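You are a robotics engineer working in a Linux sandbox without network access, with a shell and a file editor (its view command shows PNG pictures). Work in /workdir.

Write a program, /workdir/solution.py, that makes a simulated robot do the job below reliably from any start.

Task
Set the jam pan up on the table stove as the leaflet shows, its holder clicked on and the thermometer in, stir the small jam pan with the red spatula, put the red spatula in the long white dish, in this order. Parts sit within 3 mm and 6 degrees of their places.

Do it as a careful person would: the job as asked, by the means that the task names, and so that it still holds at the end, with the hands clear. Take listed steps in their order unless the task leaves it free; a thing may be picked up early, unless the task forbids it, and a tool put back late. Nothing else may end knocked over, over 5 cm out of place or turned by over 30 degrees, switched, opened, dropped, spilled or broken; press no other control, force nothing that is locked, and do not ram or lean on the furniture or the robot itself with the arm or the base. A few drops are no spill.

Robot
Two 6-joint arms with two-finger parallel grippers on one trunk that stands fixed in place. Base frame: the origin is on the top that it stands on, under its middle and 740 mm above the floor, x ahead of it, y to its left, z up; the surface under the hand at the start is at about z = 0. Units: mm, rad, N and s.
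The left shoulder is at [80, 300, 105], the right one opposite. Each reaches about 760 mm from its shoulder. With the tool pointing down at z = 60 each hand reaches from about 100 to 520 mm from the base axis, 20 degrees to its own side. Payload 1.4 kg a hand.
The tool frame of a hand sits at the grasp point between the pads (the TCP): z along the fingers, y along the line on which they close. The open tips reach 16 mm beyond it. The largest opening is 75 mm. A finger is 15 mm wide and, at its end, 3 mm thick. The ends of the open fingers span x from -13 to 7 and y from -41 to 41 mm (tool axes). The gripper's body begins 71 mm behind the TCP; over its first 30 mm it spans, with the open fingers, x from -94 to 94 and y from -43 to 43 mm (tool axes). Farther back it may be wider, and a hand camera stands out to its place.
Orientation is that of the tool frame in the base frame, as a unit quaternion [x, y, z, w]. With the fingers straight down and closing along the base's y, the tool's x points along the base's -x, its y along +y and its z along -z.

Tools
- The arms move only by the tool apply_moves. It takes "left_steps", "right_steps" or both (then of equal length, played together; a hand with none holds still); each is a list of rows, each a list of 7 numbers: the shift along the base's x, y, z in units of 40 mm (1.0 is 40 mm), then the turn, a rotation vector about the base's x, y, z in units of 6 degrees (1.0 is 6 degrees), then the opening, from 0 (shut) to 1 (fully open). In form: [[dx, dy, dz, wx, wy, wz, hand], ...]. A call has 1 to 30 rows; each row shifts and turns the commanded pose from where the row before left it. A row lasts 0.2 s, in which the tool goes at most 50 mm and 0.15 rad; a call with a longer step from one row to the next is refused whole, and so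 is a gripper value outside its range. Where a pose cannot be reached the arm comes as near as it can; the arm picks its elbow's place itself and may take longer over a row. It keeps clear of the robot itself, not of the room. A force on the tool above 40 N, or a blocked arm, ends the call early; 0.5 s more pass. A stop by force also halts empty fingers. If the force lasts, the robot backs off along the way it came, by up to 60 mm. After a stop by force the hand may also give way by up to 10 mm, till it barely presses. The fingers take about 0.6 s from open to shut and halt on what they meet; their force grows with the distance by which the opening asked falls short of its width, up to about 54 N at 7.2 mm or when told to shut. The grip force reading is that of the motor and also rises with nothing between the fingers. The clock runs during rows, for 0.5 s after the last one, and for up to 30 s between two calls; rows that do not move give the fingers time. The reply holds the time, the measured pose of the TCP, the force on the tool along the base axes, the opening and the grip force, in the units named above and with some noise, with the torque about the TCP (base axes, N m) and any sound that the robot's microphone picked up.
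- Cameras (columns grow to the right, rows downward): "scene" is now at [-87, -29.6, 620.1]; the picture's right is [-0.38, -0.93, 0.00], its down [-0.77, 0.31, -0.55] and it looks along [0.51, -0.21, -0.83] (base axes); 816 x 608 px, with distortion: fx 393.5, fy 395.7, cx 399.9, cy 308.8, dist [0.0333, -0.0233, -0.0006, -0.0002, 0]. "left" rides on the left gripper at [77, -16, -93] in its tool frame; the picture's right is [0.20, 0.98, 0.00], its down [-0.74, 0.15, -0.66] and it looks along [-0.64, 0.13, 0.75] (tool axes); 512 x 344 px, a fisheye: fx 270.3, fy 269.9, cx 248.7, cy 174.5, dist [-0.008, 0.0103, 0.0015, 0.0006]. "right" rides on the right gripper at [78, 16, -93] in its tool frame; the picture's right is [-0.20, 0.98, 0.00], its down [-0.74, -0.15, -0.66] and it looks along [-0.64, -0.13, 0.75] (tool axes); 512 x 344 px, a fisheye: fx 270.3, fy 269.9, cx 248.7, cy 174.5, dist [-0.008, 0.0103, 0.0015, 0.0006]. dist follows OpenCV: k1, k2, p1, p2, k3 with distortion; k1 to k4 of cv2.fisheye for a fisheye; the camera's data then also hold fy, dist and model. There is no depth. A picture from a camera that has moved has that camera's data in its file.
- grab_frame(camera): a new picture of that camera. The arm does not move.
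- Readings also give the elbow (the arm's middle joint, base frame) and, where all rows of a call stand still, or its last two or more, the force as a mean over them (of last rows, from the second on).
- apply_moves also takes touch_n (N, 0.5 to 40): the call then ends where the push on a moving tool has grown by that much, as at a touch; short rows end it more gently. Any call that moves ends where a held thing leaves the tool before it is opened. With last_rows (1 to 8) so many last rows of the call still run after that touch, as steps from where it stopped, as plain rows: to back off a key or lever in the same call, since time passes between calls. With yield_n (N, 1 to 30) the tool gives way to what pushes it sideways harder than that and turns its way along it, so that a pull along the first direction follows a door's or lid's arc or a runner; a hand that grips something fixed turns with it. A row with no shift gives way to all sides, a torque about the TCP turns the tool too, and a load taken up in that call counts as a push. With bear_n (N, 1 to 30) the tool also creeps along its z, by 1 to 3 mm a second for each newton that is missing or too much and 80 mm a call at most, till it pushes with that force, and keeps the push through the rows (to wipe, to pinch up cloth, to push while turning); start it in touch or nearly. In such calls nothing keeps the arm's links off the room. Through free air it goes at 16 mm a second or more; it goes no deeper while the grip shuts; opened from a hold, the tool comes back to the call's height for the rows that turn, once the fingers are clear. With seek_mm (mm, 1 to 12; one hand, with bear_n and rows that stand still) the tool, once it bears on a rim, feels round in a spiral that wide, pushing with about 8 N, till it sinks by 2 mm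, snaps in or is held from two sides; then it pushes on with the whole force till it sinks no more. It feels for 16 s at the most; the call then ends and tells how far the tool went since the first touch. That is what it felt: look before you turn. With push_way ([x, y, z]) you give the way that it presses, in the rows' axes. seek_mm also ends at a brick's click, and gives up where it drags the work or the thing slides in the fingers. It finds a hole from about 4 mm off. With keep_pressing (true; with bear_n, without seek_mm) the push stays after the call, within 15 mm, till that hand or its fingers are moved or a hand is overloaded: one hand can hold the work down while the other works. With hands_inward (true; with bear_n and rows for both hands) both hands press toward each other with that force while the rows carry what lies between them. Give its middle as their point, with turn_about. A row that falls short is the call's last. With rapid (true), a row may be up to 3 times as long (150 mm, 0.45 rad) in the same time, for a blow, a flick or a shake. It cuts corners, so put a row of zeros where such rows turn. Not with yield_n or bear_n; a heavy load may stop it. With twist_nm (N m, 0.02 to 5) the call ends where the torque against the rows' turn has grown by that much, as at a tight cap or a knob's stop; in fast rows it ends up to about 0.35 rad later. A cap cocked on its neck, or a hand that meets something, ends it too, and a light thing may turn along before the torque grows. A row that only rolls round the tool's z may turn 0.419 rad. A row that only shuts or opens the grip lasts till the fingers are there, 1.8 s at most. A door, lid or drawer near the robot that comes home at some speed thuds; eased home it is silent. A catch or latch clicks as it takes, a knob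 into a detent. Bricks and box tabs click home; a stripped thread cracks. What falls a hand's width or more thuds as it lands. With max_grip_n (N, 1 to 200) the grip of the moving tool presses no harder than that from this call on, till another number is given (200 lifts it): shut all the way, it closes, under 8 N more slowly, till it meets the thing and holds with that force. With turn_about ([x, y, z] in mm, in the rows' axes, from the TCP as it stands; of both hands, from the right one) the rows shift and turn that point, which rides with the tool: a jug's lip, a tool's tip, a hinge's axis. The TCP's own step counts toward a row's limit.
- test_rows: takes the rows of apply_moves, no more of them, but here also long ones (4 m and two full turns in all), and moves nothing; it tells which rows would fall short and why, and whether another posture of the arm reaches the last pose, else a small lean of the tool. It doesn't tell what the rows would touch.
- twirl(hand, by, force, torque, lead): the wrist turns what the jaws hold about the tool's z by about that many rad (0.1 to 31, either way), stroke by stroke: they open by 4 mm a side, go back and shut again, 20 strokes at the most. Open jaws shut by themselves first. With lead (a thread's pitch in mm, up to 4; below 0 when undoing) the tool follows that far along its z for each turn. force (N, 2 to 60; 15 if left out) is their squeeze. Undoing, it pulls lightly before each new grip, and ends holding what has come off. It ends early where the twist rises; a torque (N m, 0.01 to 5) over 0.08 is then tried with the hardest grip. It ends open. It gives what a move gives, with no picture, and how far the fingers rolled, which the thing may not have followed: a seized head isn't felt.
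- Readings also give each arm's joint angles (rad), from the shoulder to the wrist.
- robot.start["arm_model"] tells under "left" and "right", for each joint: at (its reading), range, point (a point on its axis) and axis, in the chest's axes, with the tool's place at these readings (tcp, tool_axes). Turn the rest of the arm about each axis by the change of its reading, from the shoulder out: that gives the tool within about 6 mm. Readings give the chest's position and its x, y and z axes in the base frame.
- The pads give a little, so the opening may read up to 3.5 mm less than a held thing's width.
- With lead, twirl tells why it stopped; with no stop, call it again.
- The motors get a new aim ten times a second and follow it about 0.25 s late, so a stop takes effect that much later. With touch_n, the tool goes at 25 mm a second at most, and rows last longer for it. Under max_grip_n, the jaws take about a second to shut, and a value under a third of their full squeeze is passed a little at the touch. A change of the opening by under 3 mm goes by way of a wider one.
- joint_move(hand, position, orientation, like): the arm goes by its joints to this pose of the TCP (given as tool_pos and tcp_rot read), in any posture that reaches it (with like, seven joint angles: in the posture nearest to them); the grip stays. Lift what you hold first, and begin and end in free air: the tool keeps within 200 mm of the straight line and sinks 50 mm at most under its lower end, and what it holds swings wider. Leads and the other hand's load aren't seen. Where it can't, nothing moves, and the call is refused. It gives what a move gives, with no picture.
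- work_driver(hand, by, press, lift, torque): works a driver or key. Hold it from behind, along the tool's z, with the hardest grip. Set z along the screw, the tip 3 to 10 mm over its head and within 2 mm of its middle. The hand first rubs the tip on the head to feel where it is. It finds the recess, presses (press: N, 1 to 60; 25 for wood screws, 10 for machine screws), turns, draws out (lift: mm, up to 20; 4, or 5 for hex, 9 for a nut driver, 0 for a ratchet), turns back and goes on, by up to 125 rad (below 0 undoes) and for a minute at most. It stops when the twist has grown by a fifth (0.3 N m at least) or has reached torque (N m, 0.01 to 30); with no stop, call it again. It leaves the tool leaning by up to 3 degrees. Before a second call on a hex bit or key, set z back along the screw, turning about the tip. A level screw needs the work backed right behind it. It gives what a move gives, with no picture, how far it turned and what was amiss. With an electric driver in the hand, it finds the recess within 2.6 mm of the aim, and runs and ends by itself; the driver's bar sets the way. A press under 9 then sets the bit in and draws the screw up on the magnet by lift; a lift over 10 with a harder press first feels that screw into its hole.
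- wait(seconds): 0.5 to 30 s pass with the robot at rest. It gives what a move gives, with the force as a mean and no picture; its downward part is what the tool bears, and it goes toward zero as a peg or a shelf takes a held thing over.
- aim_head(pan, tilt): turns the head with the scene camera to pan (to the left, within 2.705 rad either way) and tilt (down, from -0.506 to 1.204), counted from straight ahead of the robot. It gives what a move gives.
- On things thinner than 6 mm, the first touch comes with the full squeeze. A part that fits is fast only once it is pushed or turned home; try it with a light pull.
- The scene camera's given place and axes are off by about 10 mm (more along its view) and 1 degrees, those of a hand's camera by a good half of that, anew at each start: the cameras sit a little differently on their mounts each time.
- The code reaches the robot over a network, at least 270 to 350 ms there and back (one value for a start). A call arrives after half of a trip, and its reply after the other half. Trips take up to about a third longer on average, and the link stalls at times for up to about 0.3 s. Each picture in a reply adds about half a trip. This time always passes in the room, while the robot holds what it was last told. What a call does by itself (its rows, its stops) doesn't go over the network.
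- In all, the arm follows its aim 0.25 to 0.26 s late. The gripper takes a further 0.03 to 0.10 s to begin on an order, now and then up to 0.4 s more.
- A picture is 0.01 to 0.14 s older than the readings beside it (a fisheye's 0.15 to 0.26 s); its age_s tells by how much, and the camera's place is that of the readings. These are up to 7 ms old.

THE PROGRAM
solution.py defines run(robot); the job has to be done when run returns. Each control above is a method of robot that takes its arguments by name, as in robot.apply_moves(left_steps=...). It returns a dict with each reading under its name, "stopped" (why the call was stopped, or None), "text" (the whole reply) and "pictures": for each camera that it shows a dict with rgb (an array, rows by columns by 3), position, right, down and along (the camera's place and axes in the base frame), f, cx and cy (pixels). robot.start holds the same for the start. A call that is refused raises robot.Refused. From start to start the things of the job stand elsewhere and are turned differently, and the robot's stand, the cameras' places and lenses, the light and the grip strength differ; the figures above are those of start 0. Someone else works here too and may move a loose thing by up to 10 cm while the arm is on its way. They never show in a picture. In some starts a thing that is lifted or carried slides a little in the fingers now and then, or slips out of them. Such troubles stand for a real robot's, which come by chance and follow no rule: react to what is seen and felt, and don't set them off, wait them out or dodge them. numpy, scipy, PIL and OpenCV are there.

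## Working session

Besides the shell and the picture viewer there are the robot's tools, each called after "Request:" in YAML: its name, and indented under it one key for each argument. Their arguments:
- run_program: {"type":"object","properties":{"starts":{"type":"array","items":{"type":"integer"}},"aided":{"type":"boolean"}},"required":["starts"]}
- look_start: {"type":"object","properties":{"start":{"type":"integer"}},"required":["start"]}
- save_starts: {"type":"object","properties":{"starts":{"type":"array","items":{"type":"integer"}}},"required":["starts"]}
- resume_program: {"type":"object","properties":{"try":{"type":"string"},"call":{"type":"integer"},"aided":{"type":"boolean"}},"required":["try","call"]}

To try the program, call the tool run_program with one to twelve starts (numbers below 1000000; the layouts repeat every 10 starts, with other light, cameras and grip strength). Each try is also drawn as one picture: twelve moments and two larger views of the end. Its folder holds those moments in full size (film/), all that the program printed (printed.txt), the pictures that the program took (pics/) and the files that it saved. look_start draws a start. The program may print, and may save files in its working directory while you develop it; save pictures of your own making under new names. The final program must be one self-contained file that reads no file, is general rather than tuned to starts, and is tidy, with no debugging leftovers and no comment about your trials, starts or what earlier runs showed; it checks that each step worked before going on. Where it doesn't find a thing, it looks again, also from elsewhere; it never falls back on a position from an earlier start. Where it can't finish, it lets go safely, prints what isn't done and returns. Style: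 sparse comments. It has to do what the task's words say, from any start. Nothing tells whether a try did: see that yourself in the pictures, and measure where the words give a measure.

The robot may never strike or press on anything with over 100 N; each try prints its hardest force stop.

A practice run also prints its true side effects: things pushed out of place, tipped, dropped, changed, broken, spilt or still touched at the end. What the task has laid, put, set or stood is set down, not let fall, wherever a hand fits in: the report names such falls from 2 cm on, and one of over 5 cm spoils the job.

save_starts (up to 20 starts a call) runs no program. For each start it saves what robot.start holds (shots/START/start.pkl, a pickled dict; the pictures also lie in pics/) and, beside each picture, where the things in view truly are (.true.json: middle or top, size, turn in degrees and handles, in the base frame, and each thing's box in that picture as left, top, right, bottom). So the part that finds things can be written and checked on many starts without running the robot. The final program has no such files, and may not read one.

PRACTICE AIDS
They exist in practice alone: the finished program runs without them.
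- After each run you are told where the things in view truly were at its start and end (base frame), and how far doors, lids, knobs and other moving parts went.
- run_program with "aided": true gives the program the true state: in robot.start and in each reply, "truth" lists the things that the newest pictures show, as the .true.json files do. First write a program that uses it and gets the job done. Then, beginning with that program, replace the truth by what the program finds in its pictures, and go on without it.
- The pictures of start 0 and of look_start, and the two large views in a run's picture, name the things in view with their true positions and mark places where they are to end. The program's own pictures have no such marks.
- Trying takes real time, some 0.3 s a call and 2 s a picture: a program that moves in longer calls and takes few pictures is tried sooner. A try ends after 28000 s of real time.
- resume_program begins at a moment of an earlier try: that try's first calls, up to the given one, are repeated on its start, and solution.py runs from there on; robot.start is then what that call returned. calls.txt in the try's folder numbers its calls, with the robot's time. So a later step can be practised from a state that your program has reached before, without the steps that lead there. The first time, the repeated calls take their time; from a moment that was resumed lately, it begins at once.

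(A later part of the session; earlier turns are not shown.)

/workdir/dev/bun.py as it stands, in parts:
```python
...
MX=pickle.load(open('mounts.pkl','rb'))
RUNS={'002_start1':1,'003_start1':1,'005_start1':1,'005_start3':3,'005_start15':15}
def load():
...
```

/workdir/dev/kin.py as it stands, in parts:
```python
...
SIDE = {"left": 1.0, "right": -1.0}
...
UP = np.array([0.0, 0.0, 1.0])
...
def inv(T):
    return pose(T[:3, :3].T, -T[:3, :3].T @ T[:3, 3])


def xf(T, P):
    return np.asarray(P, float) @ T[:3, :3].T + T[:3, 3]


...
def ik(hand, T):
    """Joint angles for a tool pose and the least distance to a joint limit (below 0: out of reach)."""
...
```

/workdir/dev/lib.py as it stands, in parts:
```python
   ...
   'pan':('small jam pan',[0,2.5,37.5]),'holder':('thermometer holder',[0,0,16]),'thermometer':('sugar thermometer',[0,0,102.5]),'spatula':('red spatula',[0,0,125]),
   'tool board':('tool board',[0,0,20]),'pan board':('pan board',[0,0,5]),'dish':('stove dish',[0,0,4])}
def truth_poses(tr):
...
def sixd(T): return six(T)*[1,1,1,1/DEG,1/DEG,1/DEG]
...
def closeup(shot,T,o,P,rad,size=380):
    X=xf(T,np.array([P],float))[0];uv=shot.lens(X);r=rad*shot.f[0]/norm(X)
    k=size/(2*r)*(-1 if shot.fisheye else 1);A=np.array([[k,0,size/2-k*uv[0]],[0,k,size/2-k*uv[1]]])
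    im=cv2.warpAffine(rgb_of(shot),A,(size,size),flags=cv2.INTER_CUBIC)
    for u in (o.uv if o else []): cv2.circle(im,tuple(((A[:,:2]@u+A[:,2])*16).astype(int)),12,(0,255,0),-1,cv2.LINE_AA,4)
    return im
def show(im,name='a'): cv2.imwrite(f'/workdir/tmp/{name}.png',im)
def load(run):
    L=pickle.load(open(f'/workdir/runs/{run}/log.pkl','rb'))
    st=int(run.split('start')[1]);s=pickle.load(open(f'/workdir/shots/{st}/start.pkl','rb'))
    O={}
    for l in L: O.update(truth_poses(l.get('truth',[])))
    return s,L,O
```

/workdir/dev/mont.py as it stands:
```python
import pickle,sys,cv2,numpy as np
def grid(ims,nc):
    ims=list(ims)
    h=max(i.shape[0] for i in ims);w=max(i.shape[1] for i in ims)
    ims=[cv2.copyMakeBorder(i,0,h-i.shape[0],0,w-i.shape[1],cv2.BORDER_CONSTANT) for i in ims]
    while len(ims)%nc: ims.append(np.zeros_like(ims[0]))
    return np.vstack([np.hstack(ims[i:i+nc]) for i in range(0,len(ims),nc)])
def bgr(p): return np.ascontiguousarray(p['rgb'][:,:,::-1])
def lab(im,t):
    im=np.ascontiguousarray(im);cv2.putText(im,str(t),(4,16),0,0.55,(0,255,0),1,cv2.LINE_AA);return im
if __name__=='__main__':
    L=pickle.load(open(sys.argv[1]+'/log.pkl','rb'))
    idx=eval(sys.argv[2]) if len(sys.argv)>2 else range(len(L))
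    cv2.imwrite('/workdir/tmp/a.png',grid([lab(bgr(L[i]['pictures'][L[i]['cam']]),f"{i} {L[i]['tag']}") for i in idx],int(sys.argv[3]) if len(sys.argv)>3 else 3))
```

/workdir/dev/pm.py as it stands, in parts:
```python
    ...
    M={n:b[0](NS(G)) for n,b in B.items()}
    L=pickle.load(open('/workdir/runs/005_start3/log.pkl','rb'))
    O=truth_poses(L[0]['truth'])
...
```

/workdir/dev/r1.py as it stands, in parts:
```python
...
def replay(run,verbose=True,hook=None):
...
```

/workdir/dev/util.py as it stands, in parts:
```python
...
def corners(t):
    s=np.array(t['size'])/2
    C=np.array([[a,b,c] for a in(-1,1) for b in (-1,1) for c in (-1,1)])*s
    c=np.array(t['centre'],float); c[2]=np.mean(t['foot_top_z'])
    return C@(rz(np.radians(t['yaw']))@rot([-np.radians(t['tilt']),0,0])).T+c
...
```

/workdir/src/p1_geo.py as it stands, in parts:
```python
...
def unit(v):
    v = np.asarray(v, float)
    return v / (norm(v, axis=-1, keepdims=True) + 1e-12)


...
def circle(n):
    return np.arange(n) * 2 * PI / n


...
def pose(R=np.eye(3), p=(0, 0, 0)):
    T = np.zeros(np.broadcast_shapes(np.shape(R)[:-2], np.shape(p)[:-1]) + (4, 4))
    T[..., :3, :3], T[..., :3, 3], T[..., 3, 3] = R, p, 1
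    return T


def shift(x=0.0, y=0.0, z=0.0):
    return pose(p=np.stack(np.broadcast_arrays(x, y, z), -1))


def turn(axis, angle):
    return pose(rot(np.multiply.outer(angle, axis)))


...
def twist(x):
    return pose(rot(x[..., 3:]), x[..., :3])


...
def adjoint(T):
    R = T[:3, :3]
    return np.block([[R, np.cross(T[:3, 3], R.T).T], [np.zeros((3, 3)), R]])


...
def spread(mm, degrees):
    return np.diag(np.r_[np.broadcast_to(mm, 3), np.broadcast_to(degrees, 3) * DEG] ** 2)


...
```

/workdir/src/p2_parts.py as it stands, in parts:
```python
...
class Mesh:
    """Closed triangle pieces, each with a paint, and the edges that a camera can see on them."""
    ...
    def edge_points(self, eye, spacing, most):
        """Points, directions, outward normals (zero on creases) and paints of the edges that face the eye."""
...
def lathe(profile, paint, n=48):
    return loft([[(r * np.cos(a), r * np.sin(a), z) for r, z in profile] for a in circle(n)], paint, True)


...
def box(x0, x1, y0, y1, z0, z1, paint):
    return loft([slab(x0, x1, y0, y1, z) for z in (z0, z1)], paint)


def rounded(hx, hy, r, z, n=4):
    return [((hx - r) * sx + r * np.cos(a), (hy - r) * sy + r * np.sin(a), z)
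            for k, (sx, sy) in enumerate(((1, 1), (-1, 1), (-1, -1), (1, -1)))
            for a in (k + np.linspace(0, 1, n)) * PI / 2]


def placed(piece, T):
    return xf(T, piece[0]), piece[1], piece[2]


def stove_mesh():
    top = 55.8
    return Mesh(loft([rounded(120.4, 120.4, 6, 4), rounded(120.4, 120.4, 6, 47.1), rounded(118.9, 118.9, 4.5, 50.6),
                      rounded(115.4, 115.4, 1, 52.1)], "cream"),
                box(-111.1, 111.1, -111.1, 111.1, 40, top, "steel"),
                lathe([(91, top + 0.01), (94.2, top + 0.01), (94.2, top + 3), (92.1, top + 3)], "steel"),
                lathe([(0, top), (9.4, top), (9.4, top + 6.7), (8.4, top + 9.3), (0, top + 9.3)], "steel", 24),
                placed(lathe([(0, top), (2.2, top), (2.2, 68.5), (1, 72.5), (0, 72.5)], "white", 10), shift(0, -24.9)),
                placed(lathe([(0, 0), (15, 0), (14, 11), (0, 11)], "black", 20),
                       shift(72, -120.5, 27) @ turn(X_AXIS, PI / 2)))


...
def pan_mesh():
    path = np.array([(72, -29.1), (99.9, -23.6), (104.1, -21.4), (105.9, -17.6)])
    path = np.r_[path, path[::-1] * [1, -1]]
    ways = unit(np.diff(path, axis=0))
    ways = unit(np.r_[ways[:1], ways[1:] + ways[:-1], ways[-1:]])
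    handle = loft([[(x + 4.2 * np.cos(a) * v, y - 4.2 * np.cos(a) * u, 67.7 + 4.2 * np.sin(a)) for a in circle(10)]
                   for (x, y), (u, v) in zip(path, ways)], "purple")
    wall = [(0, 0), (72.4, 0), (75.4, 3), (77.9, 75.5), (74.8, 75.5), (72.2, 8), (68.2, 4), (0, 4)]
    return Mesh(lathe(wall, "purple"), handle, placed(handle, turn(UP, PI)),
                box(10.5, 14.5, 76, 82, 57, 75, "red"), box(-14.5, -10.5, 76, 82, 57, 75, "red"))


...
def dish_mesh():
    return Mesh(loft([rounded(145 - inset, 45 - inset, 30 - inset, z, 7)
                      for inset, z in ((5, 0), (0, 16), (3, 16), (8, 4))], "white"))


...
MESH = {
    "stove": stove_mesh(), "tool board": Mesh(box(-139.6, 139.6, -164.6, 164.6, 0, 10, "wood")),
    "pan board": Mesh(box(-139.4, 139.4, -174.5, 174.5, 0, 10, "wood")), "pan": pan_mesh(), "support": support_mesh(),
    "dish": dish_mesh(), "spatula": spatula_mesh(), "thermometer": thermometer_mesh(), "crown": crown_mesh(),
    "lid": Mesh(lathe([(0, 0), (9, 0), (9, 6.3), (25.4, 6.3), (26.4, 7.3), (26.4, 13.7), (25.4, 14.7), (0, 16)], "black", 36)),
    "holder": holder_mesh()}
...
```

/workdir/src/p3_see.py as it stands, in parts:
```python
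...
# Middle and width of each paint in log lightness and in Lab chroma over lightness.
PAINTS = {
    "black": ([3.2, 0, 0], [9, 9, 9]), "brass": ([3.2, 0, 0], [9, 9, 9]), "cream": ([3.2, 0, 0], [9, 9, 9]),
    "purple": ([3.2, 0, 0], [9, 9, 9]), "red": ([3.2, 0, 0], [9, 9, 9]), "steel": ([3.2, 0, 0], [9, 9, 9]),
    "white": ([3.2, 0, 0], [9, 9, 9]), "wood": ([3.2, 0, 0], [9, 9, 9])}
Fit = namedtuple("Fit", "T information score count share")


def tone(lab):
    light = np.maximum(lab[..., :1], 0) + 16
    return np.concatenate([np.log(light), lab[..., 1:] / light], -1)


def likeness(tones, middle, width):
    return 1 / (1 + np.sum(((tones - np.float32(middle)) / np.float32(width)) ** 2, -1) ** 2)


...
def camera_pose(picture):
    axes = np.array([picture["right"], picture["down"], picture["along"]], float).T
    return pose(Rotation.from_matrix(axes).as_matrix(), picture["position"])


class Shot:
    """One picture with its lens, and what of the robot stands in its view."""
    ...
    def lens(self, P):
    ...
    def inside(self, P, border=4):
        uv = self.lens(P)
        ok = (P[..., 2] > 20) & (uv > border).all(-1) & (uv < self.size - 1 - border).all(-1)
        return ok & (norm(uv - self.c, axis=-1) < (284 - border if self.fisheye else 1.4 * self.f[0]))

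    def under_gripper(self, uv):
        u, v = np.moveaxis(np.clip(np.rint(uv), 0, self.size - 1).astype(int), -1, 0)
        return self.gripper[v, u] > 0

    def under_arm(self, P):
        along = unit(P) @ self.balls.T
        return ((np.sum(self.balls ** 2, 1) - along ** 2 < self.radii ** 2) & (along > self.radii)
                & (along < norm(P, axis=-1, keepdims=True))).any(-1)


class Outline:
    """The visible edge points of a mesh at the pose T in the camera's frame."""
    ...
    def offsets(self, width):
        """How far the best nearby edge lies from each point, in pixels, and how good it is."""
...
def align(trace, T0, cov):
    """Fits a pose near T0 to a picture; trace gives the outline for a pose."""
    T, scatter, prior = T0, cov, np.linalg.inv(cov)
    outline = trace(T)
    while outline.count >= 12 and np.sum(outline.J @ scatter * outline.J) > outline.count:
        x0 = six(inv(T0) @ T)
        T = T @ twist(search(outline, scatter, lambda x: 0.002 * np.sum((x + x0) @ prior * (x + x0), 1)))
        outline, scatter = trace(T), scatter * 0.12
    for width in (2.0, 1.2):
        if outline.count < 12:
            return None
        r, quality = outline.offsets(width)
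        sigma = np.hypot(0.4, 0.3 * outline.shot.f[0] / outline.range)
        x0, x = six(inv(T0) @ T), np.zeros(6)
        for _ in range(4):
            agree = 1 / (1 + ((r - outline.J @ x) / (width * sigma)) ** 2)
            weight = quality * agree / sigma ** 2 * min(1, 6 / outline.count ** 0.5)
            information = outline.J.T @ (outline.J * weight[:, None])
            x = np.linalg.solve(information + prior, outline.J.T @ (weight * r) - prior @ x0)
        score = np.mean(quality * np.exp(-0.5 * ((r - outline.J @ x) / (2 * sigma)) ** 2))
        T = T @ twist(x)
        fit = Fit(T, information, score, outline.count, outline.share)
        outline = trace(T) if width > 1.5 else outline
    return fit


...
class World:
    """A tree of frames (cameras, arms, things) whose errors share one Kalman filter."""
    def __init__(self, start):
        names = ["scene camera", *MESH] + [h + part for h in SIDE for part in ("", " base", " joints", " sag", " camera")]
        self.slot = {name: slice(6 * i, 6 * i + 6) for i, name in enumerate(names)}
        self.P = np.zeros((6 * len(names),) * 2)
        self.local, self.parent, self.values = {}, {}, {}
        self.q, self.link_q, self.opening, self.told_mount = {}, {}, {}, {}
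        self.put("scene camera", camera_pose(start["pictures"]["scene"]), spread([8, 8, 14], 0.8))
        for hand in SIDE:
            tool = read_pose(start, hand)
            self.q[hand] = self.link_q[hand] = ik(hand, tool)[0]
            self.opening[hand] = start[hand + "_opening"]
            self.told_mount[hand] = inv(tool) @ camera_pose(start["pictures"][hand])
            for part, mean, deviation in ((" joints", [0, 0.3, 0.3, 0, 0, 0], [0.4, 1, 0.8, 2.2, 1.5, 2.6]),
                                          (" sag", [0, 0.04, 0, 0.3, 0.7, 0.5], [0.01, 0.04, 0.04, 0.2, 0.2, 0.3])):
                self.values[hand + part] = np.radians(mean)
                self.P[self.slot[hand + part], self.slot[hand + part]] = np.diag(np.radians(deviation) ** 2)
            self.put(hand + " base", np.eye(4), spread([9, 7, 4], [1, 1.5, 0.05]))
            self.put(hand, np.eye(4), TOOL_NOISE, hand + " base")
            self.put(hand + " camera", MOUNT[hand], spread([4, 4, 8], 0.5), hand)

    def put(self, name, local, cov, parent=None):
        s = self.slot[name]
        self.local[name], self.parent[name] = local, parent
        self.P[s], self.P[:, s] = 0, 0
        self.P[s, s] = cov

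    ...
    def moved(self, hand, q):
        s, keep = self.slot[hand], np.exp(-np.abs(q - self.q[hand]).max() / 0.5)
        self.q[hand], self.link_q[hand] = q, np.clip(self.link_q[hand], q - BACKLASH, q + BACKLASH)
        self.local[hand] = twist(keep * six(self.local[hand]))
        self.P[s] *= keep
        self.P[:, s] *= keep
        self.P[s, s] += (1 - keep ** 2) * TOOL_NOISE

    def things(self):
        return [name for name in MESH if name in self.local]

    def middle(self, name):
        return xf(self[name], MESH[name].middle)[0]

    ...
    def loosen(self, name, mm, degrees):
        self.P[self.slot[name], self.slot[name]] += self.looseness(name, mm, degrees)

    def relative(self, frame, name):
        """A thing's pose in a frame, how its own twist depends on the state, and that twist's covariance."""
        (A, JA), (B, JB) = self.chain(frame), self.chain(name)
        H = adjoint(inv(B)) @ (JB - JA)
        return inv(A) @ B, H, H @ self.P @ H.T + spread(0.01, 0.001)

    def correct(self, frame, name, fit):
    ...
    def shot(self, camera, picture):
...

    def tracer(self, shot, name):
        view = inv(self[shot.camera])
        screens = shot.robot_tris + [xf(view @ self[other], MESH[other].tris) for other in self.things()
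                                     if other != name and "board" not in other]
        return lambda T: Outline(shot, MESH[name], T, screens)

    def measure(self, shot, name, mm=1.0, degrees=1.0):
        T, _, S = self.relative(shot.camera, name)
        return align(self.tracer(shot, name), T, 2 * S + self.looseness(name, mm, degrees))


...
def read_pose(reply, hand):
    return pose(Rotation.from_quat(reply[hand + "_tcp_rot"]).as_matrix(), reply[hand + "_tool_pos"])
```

```bash
cd /workdir/dev; cat > t.py <<'E'
from lib import *
from scipy.optimize import least_squares
for st in range(10):
    s,L,O=load(f'007_start{st}');W=World(s)
    for n,T in O.items(): W.put(n,T,spread(.3,.02));W.loosen(n,.1,.3)
    l=L[6]
    for h in SIDE: W.moved(h,ik(h,read_pose(l,h))[0])
    sh=W.shot('scene',l['pictures']['scene'])
    if st==0: print([sixd(inv(camera_pose(s['pictures']['scene']))@camera_pose(l['pictures']['scene'])) for l in L[::3]])
    for n in ('stove','pan board','support','pan','tool board'):
        f=W.measure(sh,n)
        if f: W.correct(sh.camera,n,f)
    D=[]
    for l in L[::3]:
      for h in SIDE: W.moved(h,ik(h,read_pose(l,h))[0])
      sh=W.shot('scene',l['pictures']['scene'])
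      for n in ('stove','pan board','support','pan','tool board','crown','lid'):
        f=W.measure(sh,n,2,1)
        if not f: continue
        o=W.tracer(sh,n)(f.T);r,q=o.offsets(1.2);k=q>.3
        D.append((n,o.P[k],(o.uv+r[:,None]*o.normal)[k],o.normal[k]))
    C=W[sh.camera];f0,c0,k0=sh.f.copy(),sh.c.copy(),sh.k.copy();names=list(O)
    def res(p):
        sh.f=f0*(1+p[6]/100+np.array([0,p[7]/100]));sh.c=c0+p[8:10];sh.k=k0+np.r_[p[10:12],0,0,0]
        V=inv(C@twist(p[:6]*[1,1,1,DEG,DEG,DEG]));e=p[12:].reshape(-1,3)
        return np.concatenate([np.sum((sh.lens(xf(V@O[n]@shift(*e[names.index(n),:2])@turn(UP,e[names.index(n),2]*DEG),P))-uv)*N,1) for n,P,uv,N in D])
    for sdl in ([1e-4]*4+[1e-6]*2,[2,1,10,10,.03,.01]):
        sd=np.r_[[20]*3,[2]*3,sdl,[.3]*3*len(names)]
        r=least_squares(lambda p:np.r_[res(p)*2,3*p/sd],np.zeros(len(sd)),x_scale=sd,loss='soft_l1')
        print(st,'%.3f'%np.median(np.abs(res(r.x))),sixd(inv(camera_pose(s['pictures']['scene']))@C@twist(r.x[:6]*[1,1,1,DEG,DEG,DEG])),r.x[6:12]*[1,1,1,1,100,100],'%.2f'%np.abs(r.x[12:]).max())
E
python t.py
```

```text
[array([0., 0., 0., 0., 0., 0.]), array([0., 0., 0., 0., 0., 0.]), array([0., 0., 0., 0., 0., 0.]), array([0., 0., 0., 0., 0., 0.])]
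0 0.275 [-0.87 11.86 27.65  0.41  0.44  0.16] [-0. -0.  0. -0.  0.  0.] 1.35
0 0.278 [ 3.68  6.44 13.79  0.71  0.53  0.18] [ 1.58 -0.4   3.25 -5.32  2.63 -4.47] 0.85
1 0.199 [ 1.39 -0.07  5.28  0.12 -0.5  -1.  ] [ 0. -0. -0.  0.  0.  0.] 1.02
1 0.201 [ 1.19 -0.69 -1.03  0.33 -0.49 -1.  ] [ 0.84 -0.07 -0.03 -1.94  0.32 -0.26] 1.12
2 0.286 [ 7.06  3.18 13.7   0.27  0.07  0.16] [ 0. -0.  0.  0.  0.  0.] 1.45
2 0.305 [11.57 -1.84  9.79  0.42  0.15  0.19] [ 0.33 -0.53  2.78 -3.49  2.28 -4.29] 0.95
3 0.318 [-9.92  2.6  -7.41 -0.57 -0.27  1.62] [ 0. -0. -0.  0.  0.  0.] 2.07
3 0.280 [-11.13 -11.49 -17.7   -0.92  -0.27   1.53] [ 1.24 -1.46 -0.78 -4.87  1.44 -0.23] 2.26
4 0.343 [ 10.98   5.38 -12.77  -0.68   0.48  -0.19] [ 0. -0.  0. -0.  0.  0.] 1.37
4 0.348 [ 14.51   1.33 -25.22  -0.57   0.67  -0.16] [ 1.63 -0.39  2.94 -2.62  0.07 -0.14] 0.95
5 0.215 [-1.62 -8.62 -6.42  0.07  0.51  0.42] [ 0. -0. -0.  0.  0.  0.] 1.70
5 0.231 [ -1.97 -16.46 -16.83  -0.31   0.47   0.37] [ 1.26 -0.81 -0.41 -1.41  1.12 -0.14] 1.50
6 0.301 [  3.54  -0.44 -19.67  -0.65   1.09   0.11] [ 0. -0.  0.  0.  0. -0.] 1.70
6 0.300 [  6.62  -3.71 -24.    -0.51   1.23   0.1 ] [ 0.42 -0.25  2.32 -2.28  1.41 -3.82] 1.43
7 0.268 [-3.42  4.18  7.58 -0.09 -0.25  0.73] [-0. -0.  0.  0.  0.  0.] 1.06
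7 0.265 [-0.65  1.39  9.23 -0.39 -0.13  0.76] [-0.36 -0.27  2.6   0.53  0.07  0.14] 0.98
8 0.261 [ 0.96 -0.92 11.89  0.1  -0.18  0.04] [ 0. -0.  0.  0.  0. -0.] 1.09
8 0.260 [ 3.85 -1.67 18.92 -0.48 -0.07  0.05] [-0.88 -0.1   2.44  3.8  -0.08 -0.69] 1.04
9 0.278 [-2.    2.15 -4.61  0.11  0.89  0.19] [-0. -0.  0. -0.  0.  0.] 1.55
9 0.298 [ 1.75 -3.9  -9.78  0.04  0.97  0.14] [ 0.46 -0.53  2.36 -2.8   1.04 -1.05] 1.40
```

```bash
cd /workdir/dev; sed -i 's|min(1, 6 / outline.count \*\* 0.5)|1.2 / outline.count ** 0.5|' ../src/p3_see.py; cat > r2.py <<'E'
from r1 import *
rec=[];cols={}
def hook(W,sh,n,f,id):
    o=W.tracer(sh,n)(f.T)
    if not o.count: return
    rec.append((id,n,f.T,f.score,f.share))
    t=tone(cv2.remap(sh.lab,np.float32(o.uv-2*o.normal)[None],None,cv2.INTER_CUBIC)[0])
    for p in set(o.paints): cols.setdefault((p,n),[]).append(t[(o.paints==p)&o.rim])
for run in [f'007_start{i}' for i in range(10)]+['005_start1','005_start3','005_start15','003_start1','002_start1']:
    W=replay(run,False,hook)
    O=load(run)[2]
    print(run,' '.join('%s %.1f'%(n[:3],norm(sixd(inv(O[n])@W[n])[:3])) for n in O))
    for h in SIDE: print('   ',sixd(W.local[h+' base']),W.values[h+' joints']/DEG,W.values[h+' sag']/DEG)
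pickle.dump((rec,cols),open('rec.pkl','wb'))
for k in sorted(cols):
    t=np.concatenate(cols[k]);print(k,len(t),*np.percentile(t,[8,50,92],axis=0).T)
E
time python r2.py
```

```text
007_start0 sto 1.3 cro 0.6 lid 0.6 sup 0.9 pan 1.3 hol 0.9 the 0.2 spa 0.7 too 0.5 pan 0.8 dis 0.7
    [10.91  3.41 -2.16  0.   -0.92 -0.  ] [ 0.27  0.69  0.35  2.06 -1.04 -0.47] [ 0.    0.05 -0.    0.29  0.71  0.5 ]
    [-3.1  -0.05 -0.34 -0.01 -0.97  0.  ] [ 0.12  0.35  0.13 -1.09 -0.13 -1.19] [0.   0.06 0.   0.3  0.69 0.5 ]
007_start1 sto 1.0 cro 0.1 lid 0.7 sup 1.1 pan 0.9 hol 0.7 the 1.0 spa 0.6 too 0.7 pan 0.5 dis 0.3
    [ 0.55  1.79 -0.21  0.01 -1.3  -0.  ] [-0.    0.69  0.44 -1.06  0.29  1.71] [0.   0.06 0.   0.31 0.69 0.5 ]
    [-10.59   0.6   -0.49   0.01  -0.94   0.  ] [-0.01  0.16  0.27 -3.24  0.68 -1.12] [0.   0.06 0.   0.31 0.69 0.5 ]
007_start2 sto 0.8 cro 0.6 lid 0.1 sup 0.6 pan 0.5 hol 0.5 the 0.9 spa 0.8 too 0.8 pan 0.6 dis 0.4
    [15.48 -0.52 -1.49 -0.14 -0.82 -0.01] [0.33 0.35 0.53 3.17 2.   0.13] [ 0.    0.02 -0.01  0.3   0.71  0.5 ]
    [14.98 -2.9  -1.45  0.11 -0.87 -0.01] [-0.7   0.46  0.47  3.06 -3.03  2.17] [ 0.    0.05 -0.    0.3   0.74  0.5 ]
007_start3 sto 0.8 cro 0.4 lid 0.5 sup 0.7 pan 0.8 hol 0.6 the 1.5 spa 0.7 too 19.0 pan 0.5 dis 0.2
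    [ 6.98 -1.77 -1.26  0.   -0.92  0.  ] [-0.28  0.31  0.51  1.01 -1.   -4.8 ] [ 0.    0.03 -0.    0.3   0.69  0.5 ]
    [-5.7  -1.22  1.4   0.03 -1.09 -0.  ] [-0.26  0.76  0.29 -1.95 -0.89  0.21] [0.   0.04 0.   0.3  0.7  0.5 ]
007_start4 sto 0.8 cro 1.0 lid 0.1 sup 1.3 pan 1.7 hol 0.6 the 0.4 spa 0.5 too 0.6 pan 1.8 dis 0.5
    [-0.49  2.58 -2.06  0.04 -0.98  0.01] [-0.59  0.02  0.65 -1.37 -3.13  2.24] [0.   0.03 0.   0.29 0.68 0.5 ]
    [ 7.58  3.19 -0.65 -0.13 -0.86  0.  ] [ 0.01  0.24  0.49  1.07  0.15 -3.94] [0.   0.07 0.   0.3  0.7  0.5 ]
007_start5 sto 2.7 cro 0.7 lid 0.8 sup 0.6 pan 0.5 hol 0.4 the 4.8 spa 40.5 too 0.6 pan 0.3 dis 0.7
    [10.56  2.97 -3.58  0.22 -0.37  0.  ] [-0.15 -0.25  0.51  2.28 -0.76  2.24] [ 0.    0.05 -0.    0.3   0.7   0.5 ]
    [-36.97  10.3    7.81   1.32  -1.79   0.05] [-0.17  0.27 -0.54 -1.22  1.71  0.65] [0.   0.12 0.01 0.36 0.72 0.5 ]
007_start6 sto 0.7 cro 0.5 lid 0.4 sup 0.7 pan 0.9 hol 0.4 the 1.6 spa 1.0 too 0.7 pan 0.7 dis 0.2
    [-12.18   4.45  -0.27  -0.11  -1.04   0.  ] [ 0.04  0.79 -0.13 -3.41 -1.28  0.34] [0.   0.07 0.   0.28 0.7  0.5 ]
    [ 2.47  1.54 -0.69 -0.04 -0.57  0.01] [ 0.25 -0.2   0.27 -0.01  1.41  0.8 ] [0.   0.05 0.   0.3  0.69 0.5 ]
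007_start7 sto 0.9 cro 1.0 lid 0.5 sup 0.6 pan 1.0 hol 0.4 the 0.2 spa 0.3 too 0.2 pan 1.2 dis 0.7
    [-25.87 -23.04   4.33   0.19   2.9    0.  ] [ 0.07  2.1   0.13 -1.42 -3.11 -3.84] [ 0.    0.03 -0.    0.32  0.69  0.5 ]
    [ 0.81 -2.08 -1.6  -0.11 -0.64 -0.  ] [-0.1  -0.04  0.33 -0.33 -0.95  0.6 ] [0.   0.05 0.   0.29 0.68 0.5 ]
007_start8 sto 1.6 cro 0.5 lid 0.3 sup 1.0 pan 1.0 hol 0.6 the 1.0 spa 0.9 too 0.5 pan 0.8 dis 0.2
    [-2.81 -0.18  0.77 -0.34 -1.34 -0.  ] [ 0.27  1.16  0.07 -0.77  0.68 -1.33] [ 0.    0.04 -0.    0.3   0.71  0.5 ]
    [-3.28 -2.66 -1.32 -0.12 -0.51 -0.  ] [-0.   -0.14  0.1  -1.02 -1.1   2.43] [0.   0.07 0.   0.3  0.68 0.5 ]
007_start9 sto 1.2 cro 0.9 lid 0.1 sup 1.0 pan 1.0 hol 0.7 the 0.1 spa 0.1 too 0.2 pan 0.9 dis 0.7
    [12.35 -4.51 -1.14 -0.33 -1.16 -0.01] [ 0.33  0.36  0.6   1.73  1.38 -0.43] [0.   0.05 0.   0.29 0.71 0.5 ]
    [22.21 -3.42 -1.11  0.03 -0.54  0.  ] [-0.02  0.13  1.1   4.38 -2.44 -0.75] [ 0.    0.02 -0.    0.3   0.72  0.5 ]
005_start1 sto 0.5 cro 0.4 lid 0.6 sup 1.1 pan 1.0 hol 0.7 the 1.4 spa 0.2 too 0.9 pan 1.1 dis 1.3
    [ 0.08  0.53  0.38 -0.06 -1.66  0.01] [ 0.03  1.28  0.53 -1.25  0.39  1.82] [0.   0.04 0.01 0.27 0.68 0.46]
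    [-7.63  0.73  1.97 -0.12 -1.23  0.01] [ 0.09  0.24  1.28 -3.67  0.59 -0.96] [0.   0.04 0.   0.27 0.71 0.42]
005_start3 sto 0.2 cro 0.6 lid 0.7 sup 1.1 pan 0.4 hol 0.3 the 1.5 spa 0.5 too 1.2 pan 0.9 dis 0.4
    [ 6.95 -1.89  0.27 -0.02 -0.96  0.  ] [-0.33  0.52  0.79  0.84 -1.17 -4.92] [ 0.    0.04 -0.    0.26  0.72  0.51]
    [-5.34 -0.85  2.89 -0.1  -0.79 -0.  ] [-0.23  0.39  0.85 -2.26 -0.83  0.41] [ 0.    0.03 -0.    0.12  0.64  0.5 ]
005_start15 sto 0.7 cro 1.0 lid 0.6 sup 1.1 pan 1.3 hol 0.5 the 1.8 spa 0.4 too 1.4 pan 0.8 dis 0.4
    [13.66  2.52 -1.76  0.01 -0.82  0.  ] [-0.13  0.49  0.34  2.72 -0.85  1.14] [0.   0.04 0.02 0.34 0.7  0.49]
    [-11.3   -1.96   8.08  -0.15  -0.77  -0.01] [ 0.16  0.16  1.87 -4.82  0.1   1.81] [ 0.    0.04 -0.    0.22  0.6   0.52]
003_start1 sto 0.3 cro 0.7 lid 0.6 sup 1.0 pan 0.7 hol 0.7 the 0.9 spa 0.3 too 0.5 pan 0.8 dis 0.7
    [-0.31  0.76 -0.51 -0.19 -1.48 -0.  ] [ 0.07  1.08  0.13 -0.84  0.3   1.69] [0.   0.08 0.   0.27 0.69 0.51]
    [-8.62  1.56 -1.14  0.09 -1.6   0.  ] [ 0.2   0.73  0.66 -3.32  0.9  -1.09] [0.   0.04 0.01 0.29 0.69 0.5 ]
002_start1 sto 8.0 cro 2.5 lid 0.9 sup 0.8 pan 0.5 hol 2.0 the 2.0 spa 2.8 too 3.1 pan 0.4 dis 1.2
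    [0. 0. 0. 0. 0. 0.] [0.  0.3 0.3 0.  0.  0. ] [0.   0.04 0.   0.3  0.7  0.5 ]
    [-11.32   5.14  -3.85   0.42  -1.18   0.02] [-0.27  0.49 -1.34 -0.53  1.03 -1.26] [0.   0.08 0.01 1.17 0.82 0.5 ]
(np.str_('black'), 'lid') 5525 [2.93 3.18 3.41] [0.02 0.07 0.11] [0.07 0.13 0.21]
(np.str_('black'), 'stove') 613 [2.91 3.36 4.37] [-0.06 -0.02  0.03] [0.   0.07 0.21]
(np.str_('black'), 'support') 38455 [2.91 3.17 3.54] [-0.01  0.05  0.15] [0.03 0.11 0.28]
(np.str_('black'), 'thermometer') 2406 [3.04 3.28 3.75] [0.04 0.09 0.18] [0.08 0.18 0.36]
(np.str_('brass'), 'crown') 9871 [3.37 3.77 4.11] [0.11 0.19 0.42] [0.56 0.68 0.74]
(np.str_('cream'), 'stove') 14800 [3.52 4.16 4.53] [-0.04  0.    0.07] [0.05 0.15 0.32]
(np.str_('purple'), 'pan') 44113 [3.5  3.95 4.26] [0.07 0.14 0.21] [-0.12  0.02  0.22]
(np.str_('red'), 'holder') 8071 [3.33 3.68 4.04] [0.5  0.73 0.86] [0.4  0.53 0.64]
(np.str_('red'), 'pan') 882 [3.55 3.97 4.21] [0.08 0.18 0.76] [0.12 0.21 0.46]
(np.str_('red'), 'spatula') 6763 [3.81 4.02 4.46] [0.05 0.73 0.89] [0.11 0.49 0.65]
(np.str_('steel'), 'stove') 35866 [3.67 4.04 4.45] [-0.02  0.02  0.05] [0.02 0.08 0.13]
(np.str_('steel'), 'thermometer') 8483 [3.61 4.05 4.47] [0.   0.06 0.22] [0.06 0.16 0.46]
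(np.str_('white'), 'dish') 22086 [3.85 4.18 4.46] [-0.02  0.02  0.08] [0.11 0.18 0.28]
(np.str_('white'), 'spatula') 9465 [4.23 4.47 4.62] [-0.02  0.02  0.06] [0.07 0.1  0.15]
(np.str_('white'), 'stove') 809 [3.69 4.02 4.35] [-0.02  0.01  0.04] [0.05 0.1  0.14]
(np.str_('wood'), 'pan board') 27413 [3.5  3.84 4.09] [0.11 0.19 0.24] [0.31 0.44 0.5 ]
(np.str_('wood'), 'tool board') 25089 [3.7  3.94 4.15] [0.1  0.2  0.25] [0.31 0.45 0.51]
real	1m36.255s
user	1m35.762s
sys	0m0.340s
```

```bash
cd /workdir/dev; cat > cu.py <<'E'
from lib import *
rec=pickle.load(open('rec.pkl','rb'))[0];LL={}
def closeups(name,P,rad,n,side=None,dots=True,skip=0,size=380):
    c=[];P=np.array(P,float)
    for id,nm,T,sc,share in rec:
        if nm!=name or share<.35: continue
        X=xf(T,P)[0];d=unit(inv(T)[:3,3]-P)
        if side is None or d@unit(side)>.3: c.append((norm(X),id,T,d))
    c.sort(key=lambda a:a[0]);out=[];dirs=[]
    for r,(run,i),T,d in c:
        if any(d@e>.96 for e in dirs): continue
        if run not in LL: LL[run]=load(run)[1]
        l=LL[run][i];sh=Shot(l['cam'],l['pictures'][l['cam']])
        if not sh.inside(xf(T,P),rad*150/r)[0] or (sh.fisheye and sh.lens(xf(T,P))[0,1]>190 and abs(sh.lens(xf(T,P))[0,0]-256)>50): continue
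        dirs.append(d)
        if len(dirs)<=skip: continue
        out.append(label(closeup(sh,T,Outline(sh,MESH[name],T,most=2000) if dots else None,P,rad,size),f'{run} {i}'))
        if len(out)==n: break
    return out
if __name__=='__main__': show(grid(sum((closeups(*a) for a in eval(sys.argv[1])),[]),4))
E
python cu.py "[('stove',[72,-125,27],45,4,[0,-1,0]),('pan',[0,79,62],30,4,[0,1,.3]),('dish',[-110,0,8],60,4)]"
```

```text
(no output)
```

View /workdir/tmp/a.png

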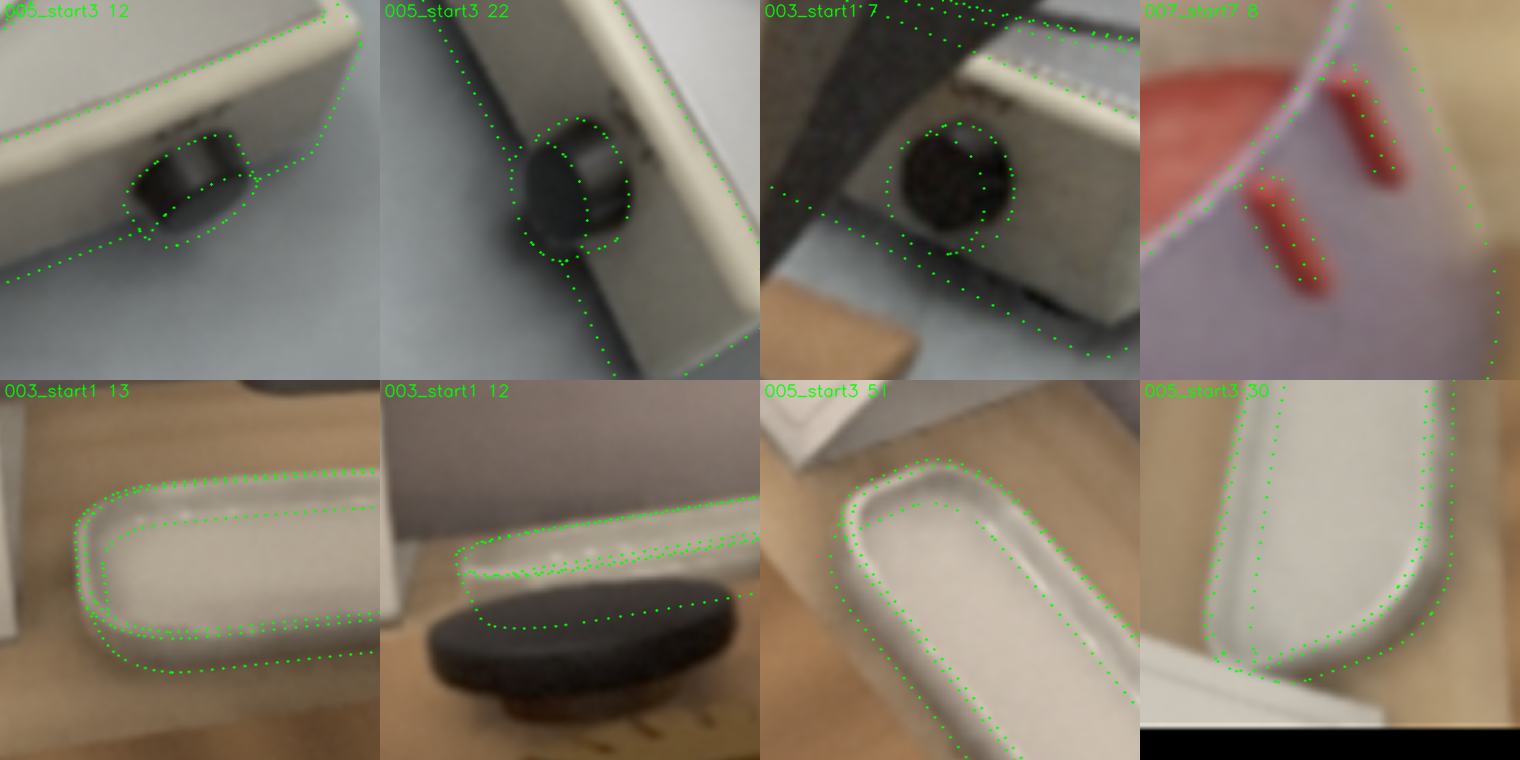

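```bash
cd /workdir/src; python - <<'E'
import re
s=open('p2_parts.py').read()
s=s.replace('rounded(120.4, 120.4, 6, 4)','rounded(120.4, 120.4, 6, 7)').replace('(15, 0), (14, 11)','(13, 0), (12.6, 11)').replace('shift(72, -120.5, 27)','shift(72.5, -120.5, 29)')
s=s.replace('box(10.5, 14.5, 76, 82, 57, 75, "red"), box(-14.5, -10.5, 76, 82, 57, 75, "red"))','*(placed(rib, shift(x, 79.3)) for x in (-13, 13)))')
s=s.replace('''    return Mesh(lathe(wall, "purple"), handle, placed(handle, turn(UP, PI)),
                *(placed''','''    rib = lathe([(0, 53), (2.8, 54), (2.8, 73.5), (0, 74.5)], "red", 10)
    return Mesh(lathe(wall, "purple"), handle, placed(handle, turn(UP, PI)),
                *(placed''')
s=s.replace('''rounded(145 - inset, 45 - inset, 30 - inset, z, 7)
                      for inset, z in ((5, 0), (0, 16), (3, 16), (8, 4))]''','rounded(141, 41, 25, 0, 7), rounded(145, 45, 29, 15, 7)]')
open('p2_parts.py','w').write(s)
s=open('p3_see.py').read()
s=re.sub(r'PAINTS = \{.*?\}\n','''PAINTS = {
    "black": ([3.05, 0.05, 0.11], [0.55, 0.22, 0.3]), "brass": ([3.8, 0.2, 0.68], [0.8, 0.2, 0.16]),
    "cream": ([4.15, 0.0, 0.17], [0.9, 0.1, 0.17]), "purple": ([3.95, 0.14, -0.02], [0.8, 0.11, 0.22]),
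    "red": ([3.8, 0.76, 0.52], [0.9, 0.33, 0.28]), "steel": ([4.1, 0.02, 0.09], [0.8, 0.11, 0.18]),
    "white": ([4.4, 0.02, 0.13], [0.6, 0.1, 0.15]), "wood": ([3.9, 0.2, 0.45], [0.5, 0.09, 0.15])}
''',s,1,re.S)
open('p3_see.py','w').write(s)
E
cat > p4_find.py <<'E'
# Finding things

LYING = turn(X_AXIS, -PI / 2)
# For each thing: how it may rest on what is under it, its symmetry, and how far its height and tilt may be off.
Look = namedtuple("Look", "rests symmetry mm degrees")
LOOK = {
    "stove": Look([shift()], 4, 0.5, 0.15), "tool board": Look([shift()], 2, 0.5, 0.15),
    "pan board": Look([shift()], 2, 0.5, 0.15), "pan": Look([shift()], 2, 1.5, 0.7),
    "support": Look([shift()], 4, 1.5, 1), "dish": Look([shift()], 2, 0.5, 0.2),
    "spatula": Look([shift(z=15) @ LYING], 1, 5, 2), "thermometer": Look([shift(z=15) @ LYING], 1, 5, 2),
    "crown": Look([shift()], 36, 1.5, 1), "lid": Look([shift(z=1)], 36, 2, 2),
    "holder": Look([shift(z=12) @ turn(X_AXIS, 3 * DEG)], 1, 5, 4)}
# The edges that tell a thing's turn where its body looks the same.
MARKS = {"stove": lambda o: np.isin(o.paints, ["white", "black"]), "pan": lambda o: o.paints == "red",
         "crown": lambda o: (o.P[:, 1] < -19) & (np.abs(o.P[:, 0]) < 6)}
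CELL, GRAIN = 50, 2.5
TABLE = np.stack(np.meshgrid(-100 + GRAIN * np.arange(9 * CELL), -1125 + GRAIN * np.arange(16 * CELL), indexing="ij"), -1)


def evidence(fit):
    return (fit.score - 0.27) * (fit.count * fit.share) ** 0.5 if fit else 0.0


def ground(world, point, skip):
    """The height of what a thing at a point would lie on."""
    tops = [0.0]
    for name, z in (("tool board", 10), ("pan board", 10), ("stove", 56), ("dish", 4)):
        if name in world.local and list(MESH).index(skip) > 2 and skip != "dish":
            local = xf(inv(world[name]), point)[0]
            if (np.abs(local[:2]) < MESH[name].corners.max(0)[:2]).all():
                tops.append(world[name][2, 3] + z)
    return max(tops)


def edge_maps(world, shot, height, paints):
    """Seen from straight above: how well each spot passes for the border of a paint, in each of 16 directions."""
    Q = xf(inv(world[shot.camera]), np.dstack([TABLE, np.full(TABLE.shape[:2], height)])[2::5, 2::5])
    size = TABLE.shape[1::-1]
    uv = shot.lens(Q)
    blind = ~shot.inside(Q) | shot.under_arm(Q) | shot.under_gripper(uv)
    blind = cv2.resize(np.uint8(blind), size, interpolation=cv2.INTER_NEAREST) > 0
    lab = cv2.remap(shot.lab, cv2.resize(np.float32(uv), size), None, cv2.INTER_LINEAR)
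    contrast = cv2.morphologyEx(lab, cv2.MORPH_GRADIENT, np.ones((3, 3))) ** 2 @ np.ones(3, np.float32)
    contrast /= contrast + 30
    tones, maps = tone(lab), []
    for paint in paints:
        like = likeness(tones, *PAINTS[paint])
        down, across = (cv2.Sobel(like, -1, dx, 1 - dx, ksize=5) / 44 * contrast for dx in (0, 1))
        for a in circle(16):
            step = -np.cos(a) * down - np.sin(a) * across - np.abs(np.sin(a) * down - np.cos(a) * across) * 0.5
            step = cv2.blur(cv2.dilate(np.sqrt(np.float32(step).clip(0, 1)), np.ones((3, 3))), (3, 3))
            maps.append(np.where(blind, 60, 255 * step).astype(np.uint8))
    return np.array(maps)


def guesses(world, shot, name, rests, near=None):
    """Poses at which a thing's outline fits the picture, the likeliest first."""
    mesh, eye, pad = MESH[name], world[shot.camera][:3, 3], 2 * CELL
    paints = np.unique(mesh.paints)
    base = 5.0 if near is None else ground(world, near, name)
    height = base + xf(rests[0], mesh.middle)[0, 2]
    maps = np.pad(edge_maps(world, shot, height, paints), ((0, 0), (pad, pad), (pad, pad)))
    windows = np.lib.stride_tricks.sliding_window_view(maps, (CELL, CELL), (1, 2))
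    span = 2 * PI / LOOK[name].symmetry
    turns = np.concatenate([turn(UP, np.arange(0, span, 7 / mesh.radius)) @ rest for rest in rests])
    turns[:, :2, 3] -= xf(turns, mesh.middle[None])[:, 0, :2]
    found = []
    for i, j in product(range(CELL, 7 * CELL, CELL), range(2 * CELL, 14 * CELL, CELL)):
        centre = np.r_[TABLE[i + CELL // 2, j + CELL // 2], base]
        if near is not None and norm((centre - near)[:2]) > 230:
            continue
        if unit(eye - centre)[2] < 0.3 or not shot.inside(xf(inv(world[shot.camera]), centre), -40)[0]:
            continue
        for T in shift(*centre) @ turns:
            P, D, N, paint = mesh.edge_points(xf(inv(T), eye)[0], 0.004, 110)
            rim = N.any(1)
            rays, D, N = xf(T, P[rim]) - eye, D[rim] @ T[:3, :3].T, N[rim] @ T[:3, :3].T
            at = (eye[:2] + rays[:, :2] * (height - eye[2]) / rays[:, 2:] - centre[:2]) / GRAIN
            at = np.rint(at).clip(-pad, pad).astype(int) + [i + pad, j + pad]
            out = np.cross(rays, D)
            out *= np.sign(np.sum(out * N, 1))[:, None]
            way = np.rint(np.arctan2(out[:, 1], out[:, 0]) * 8 / PI).astype(int) % 16
            score = windows[16 * np.searchsorted(paints, paint[rim]) + way, at[:, 0], at[:, 1]].sum(0, np.uint16)
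            best = np.array(np.unravel_index(score.argmax(), score.shape))
            found.append((score.max() / rim.sum(), shift(*(best - CELL // 2) * GRAIN) @ T))
    kept = []
    for _, T in sorted(found, key=lambda item: -item[0])[:200]:
        if len(kept) < 8 and all(norm(xf(T, mesh.skin) - xf(K, mesh.skin), axis=1).max() > 0.5 * mesh.radius for K in kept):
            kept.append(T)
    rays = [xf(T, mesh.middle)[0] - eye for T in kept]
    return [shift(*ray * (ground(world, eye + ray, name) - base) / ray[2]) @ T for T, ray in zip(kept, rays)]


def resting_spread(name, T, mm, degrees):
    A = adjoint(inv(T) @ pose(p=xf(T, MESH[name].middle)[0]))
    return A @ spread([mm, mm, LOOK[name].mm], [LOOK[name].degrees] * 2 + [degrees]) @ A.T


def detect(world, shot, name, rests=None, near=None):
    """The best fit of a thing anywhere in a picture."""
    trace, view = world.tracer(shot, name), inv(world[shot.camera])
    fits = [align(trace, view @ T, resting_spread(name, T, 3, 250 / MESH[name].radius))
            for T in guesses(world, shot, name, rests or LOOK[name].rests, near)]
    return sorted(filter(None, fits), key=lambda fit: -(fit.score - 0.27) * fit.share)


def turn_votes(world, shot, name):
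    """How much a picture speaks for each of the turns in which a thing's body looks the same."""
    T, screens, votes = world.relative(shot.camera, name)[0], world.screens(shot, name), []
    for spin in turn(UP, circle(LOOK[name].symmetry)):
        outline = Outline(shot, MESH[name], T @ spin, screens, 2500)
        marked = MARKS[name](outline)
        r, quality = outline.offsets(1.5) if marked.any() else np.zeros((2, outline.count))
        votes.append(np.sum((quality * np.exp(-0.5 * (r / 1.3) ** 2) - 0.25)[marked]))
    return np.array(votes)


E
python - <<'E'
s=open('/workdir/src/p3_see.py').read()
a=s.index('    def tracer(');b=s.index('    def measure(')
s=s[:a]+'''    def screens(self, shot, name):
        view = inv(self[shot.camera])
        return shot.robot_tris + [xf(view @ self[other], MESH[other].tris) for other in self.things()
                                  if other != name and "board" not in other]

    def tracer(self, shot, name):
        screens = self.screens(shot, name)
        return lambda T: Outline(shot, MESH[name], T, screens)

'''+s[b:]
open('/workdir/src/p3_see.py','w').write(s)
E
cat > ../dev/r3.py <<'E'
from lib import *
def err(n,A,B):
    return min(norm(xf(A@S,MESH[n].skin)-xf(B,MESH[n].skin),axis=1).max() for S in turn(UP,circle(LOOK[n].symmetry)))
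for st in eval(sys.argv[1]):
    s,L,O=load(f'007_start{st}');W=World(s);l=L[int(sys.argv[2])]
    for h in SIDE: W.moved(h,ik(h,read_pose(l,h))[0])
    sh=W.shot('scene',l['pictures']['scene']);out='';t=time.time()
    for n in MESH:
        F=detect(W,sh,n);C=W[sh.camera]
        good=[f for f in F if err(n,C@f.T,O[n])<35];bad=[f for f in F if err(n,C@f.T,O[n])>=35]
        out+=' %s%s %s|%s'%('' if good and good[0] is F[0] else '!',n[:2]+n[-1],'%.0f/%.0f'%(good[0].score*100,good[0].share*100) if good else '-','%.0f/%.0f'%(bad[0].score*100,bad[0].share*100) if bad else '-')
        if good: W.put(n,C@good[0].T,resting_spread(n,C@good[0].T,30,10));W.correct(sh.camera,n,good[0])
    print(st,'%.0fs'%(time.time()-t),out,flush=True)
E
cd ../dev; (python r3.py "range(10)" 0 > o1 & python r3.py "range(10)" 3 > o2; wait; cat o1 o2)
```

```text
0 13s  ste 39/99|57/5 !tod 75/42|80/40 pad 48/100|79/39 pan 34/100|30/100 sut 38/100|22/33 !dih -|55/94 !spa 62/69|70/66 !thr -|49/32 crn 69/22|- !lid -|44/54 hor 53/81|46/91
1 13s  ste 59/100|39/8 tod 73/97|57/87 !pad 60/87|63/97 pan 52/60|39/60 sut 62/96|42/100 dih 64/92|53/100 spa 74/100|47/100 thr 48/91|35/100 crn 67/100|- lid 91/100|26/53 hor 71/100|39/100
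2 13s  ste 49/98|61/6 tod 72/44|72/43 !pad 36/100|73/43 pan 46/100|34/100 sut 55/100|37/100 !dih -|50/100 spa 71/73|87/37 !thr 48/44|46/54 crn 65/32|- !lid -|33/64 !hor -|40/93
3 13s  ste 53/100|25/16 !tod -|47/91 pad 51/89|48/97 pan 48/63|37/64 sut 63/100|43/100 !dih -|46/100 !spa -|64/100 !thr -|53/90 !crn -|62/100 !lid -|88/100 hor 65/100|33/100
4 14s  ste 53/100|41/12 !tod 46/63|47/100 pad 49/100|55/50 pan 54/100|40/100 sut 54/100|37/100 !dih -|44/100 !spa 67/54|62/64 !thr 45/67|41/82 crn 54/70|- !lid -|38/60 !hor -|40/98
5 14s  ste 47/100|37/8 !tod 55/99|61/88 pad 62/87|57/99 pan 49/58|37/62 sut 70/100|45/100 dih 61/100|50/100 spa 76/100|51/100 !thr 47/100|63/57 crn 67/100|16/50 lid 94/100|35/87 hor 68/100|32/93
6 14s  ste 47/98|59/6 !tod 53/54|49/100 pad 54/100|66/41 pan 50/100|38/100 sut 48/100|34/100 !dih -|51/100 !spa 64/50|69/58 !thr 39/59|41/50 crn 49/80|24/85 !lid -|43/57 !hor -|43/97
7 13s  ste 48/94|22/17 !tod 44/41|35/100 pad 36/100|46/41 pan 52/100|41/100 sut 56/100|36/100 !dih -|46/100 spa 60/83|54/68 !thr -|56/17 !crn -|20/40 !lid -|21/88 hor 50/68|46/64
8 14s  ste 54/100|59/7 !tod 74/57|80/51 !pad 45/100|81/50 pan 48/100|36/100 sut 67/100|45/100 !dih -|53/100 spa 72/70|71/63 !thr 49/53|46/75 crn 71/48|21/79 !lid -|22/86 !hor -|33/97
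9 15s  ste 47/100|31/8 !tod 44/67|62/58 pad 47/100|63/54 pan 51/100|38/100 sut 60/100|41/100 !dih -|47/100 !spa 73/43|71/68 thr 45/73|36/52 crn 63/80|- !lid -|32/81 !hor -|40/90
0 13s  ste 50/68|50/10 !tod 69/37|47/100 pad 47/100|47/91 pan 34/100|30/100 sut 37/100|29/17 !dih -|50/100 spa 67/100|58/87 !thr -|58/77 crn 40/71|25/100 lid 77/100|56/48 hor 61/100|45/100
1 13s  ste 60/100|29/19 tod 76/84|67/77 !pad 46/63|71/84 !pan 68/5|67/7 sut 66/78|45/85 !dih 73/26|52/100 !spa 53/57|61/66 thr 47/52|35/100 crn 66/66|- lid 53/65|52/40 hor 71/100|41/100
2 13s  ste 52/65|64/7 tod 67/35|59/37 !pad 32/100|68/31 pan 45/100|34/100 sut 55/100|37/100 !dih -|46/100 spa 73/93|67/74 !thr -|38/56 crn 63/63|34/57 lid 92/88|45/54 hor 61/100|39/98
3 13s  ste 53/100|31/16 tod 55/83|57/74 !pad 39/68|53/83 !pan 51/6|64/5 sut 65/61|44/60 !dih -|43/100 !spa -|52/46 !thr -|59/42 crn 74/66|23/60 lid 82/63|40/40 hor 64/100|34/97
4 13s  ste 45/46|22/35 !tod 45/44|47/100 pad 49/100|37/87 pan 54/100|40/100 sut 53/100|36/100 !dih -|45/100 spa 72/100|57/95 thr 44/33|30/90 crn 52/43|- lid 83/62|22/67 !hor -|39/95
5 14s  ste 47/100|31/25 !tod 62/84|66/78 !pad 67/64|62/83 !pan 60/8|47/14 sut 71/72|47/74 !dih 70/30|49/100 !spa 49/57|62/65 thr 50/42|30/62 crn 44/100|14/100 lid 43/100|50/55 hor 66/100|38/96
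6 14s  ste 36/30|25/46 !tod 65/38|49/100 pad 53/100|64/34 pan 49/100|38/100 sut 47/100|33/100 !dih -|47/100 spa 69/100|56/89 !thr -|35/84 crn 55/33|31/25 !lid -|21/81 !hor -|42/91
7 13s  ste 42/39|31/10 !tod 30/35|34/100 pad 36/100|30/30 pan 51/100|42/100 sut 55/100|37/100 !dih -|45/100 spa 60/93|54/68 !thr -|46/71 crn 52/70|23/60 lid 82/100|51/38 hor 72/100|43/100
8 14s  ste 55/69|49/8 tod 79/35|45/100 pad 45/100|83/33 pan 49/100|37/100 sut 67/100|44/100 !dih -|52/100 spa 76/100|64/84 !thr -|57/88 crn 66/52|9/40 lid 93/84|46/58 hor 60/100|46/100
9 14s  ste 50/51|45/9 !tod 58/64|63/57 pad 47/100|61/56 pan 51/100|38/100 sut 60/100|41/100 !dih -|47/100 spa 75/100|53/98 thr 48/80|36/100 !crn -|- !lid -|53/52 !hor -|36/98<stdin>:13: DeprecationWarning: 'count' is passed as positional argument
```

```bash
cd /workdir/dev; cat > t.py <<'E'
from lib import *
ims=[]
for st in range(20):
    s=pickle.load(open(f'/workdir/shots/{st}/start.pkl','rb'))
    ims.append(label(cv2.resize(bgr(s['pictures']['scene']),None,fx=.45,fy=.45,interpolation=cv2.INTER_AREA),st))
show(grid(ims,5))
E
python t.py
```

```text
(no output)
```

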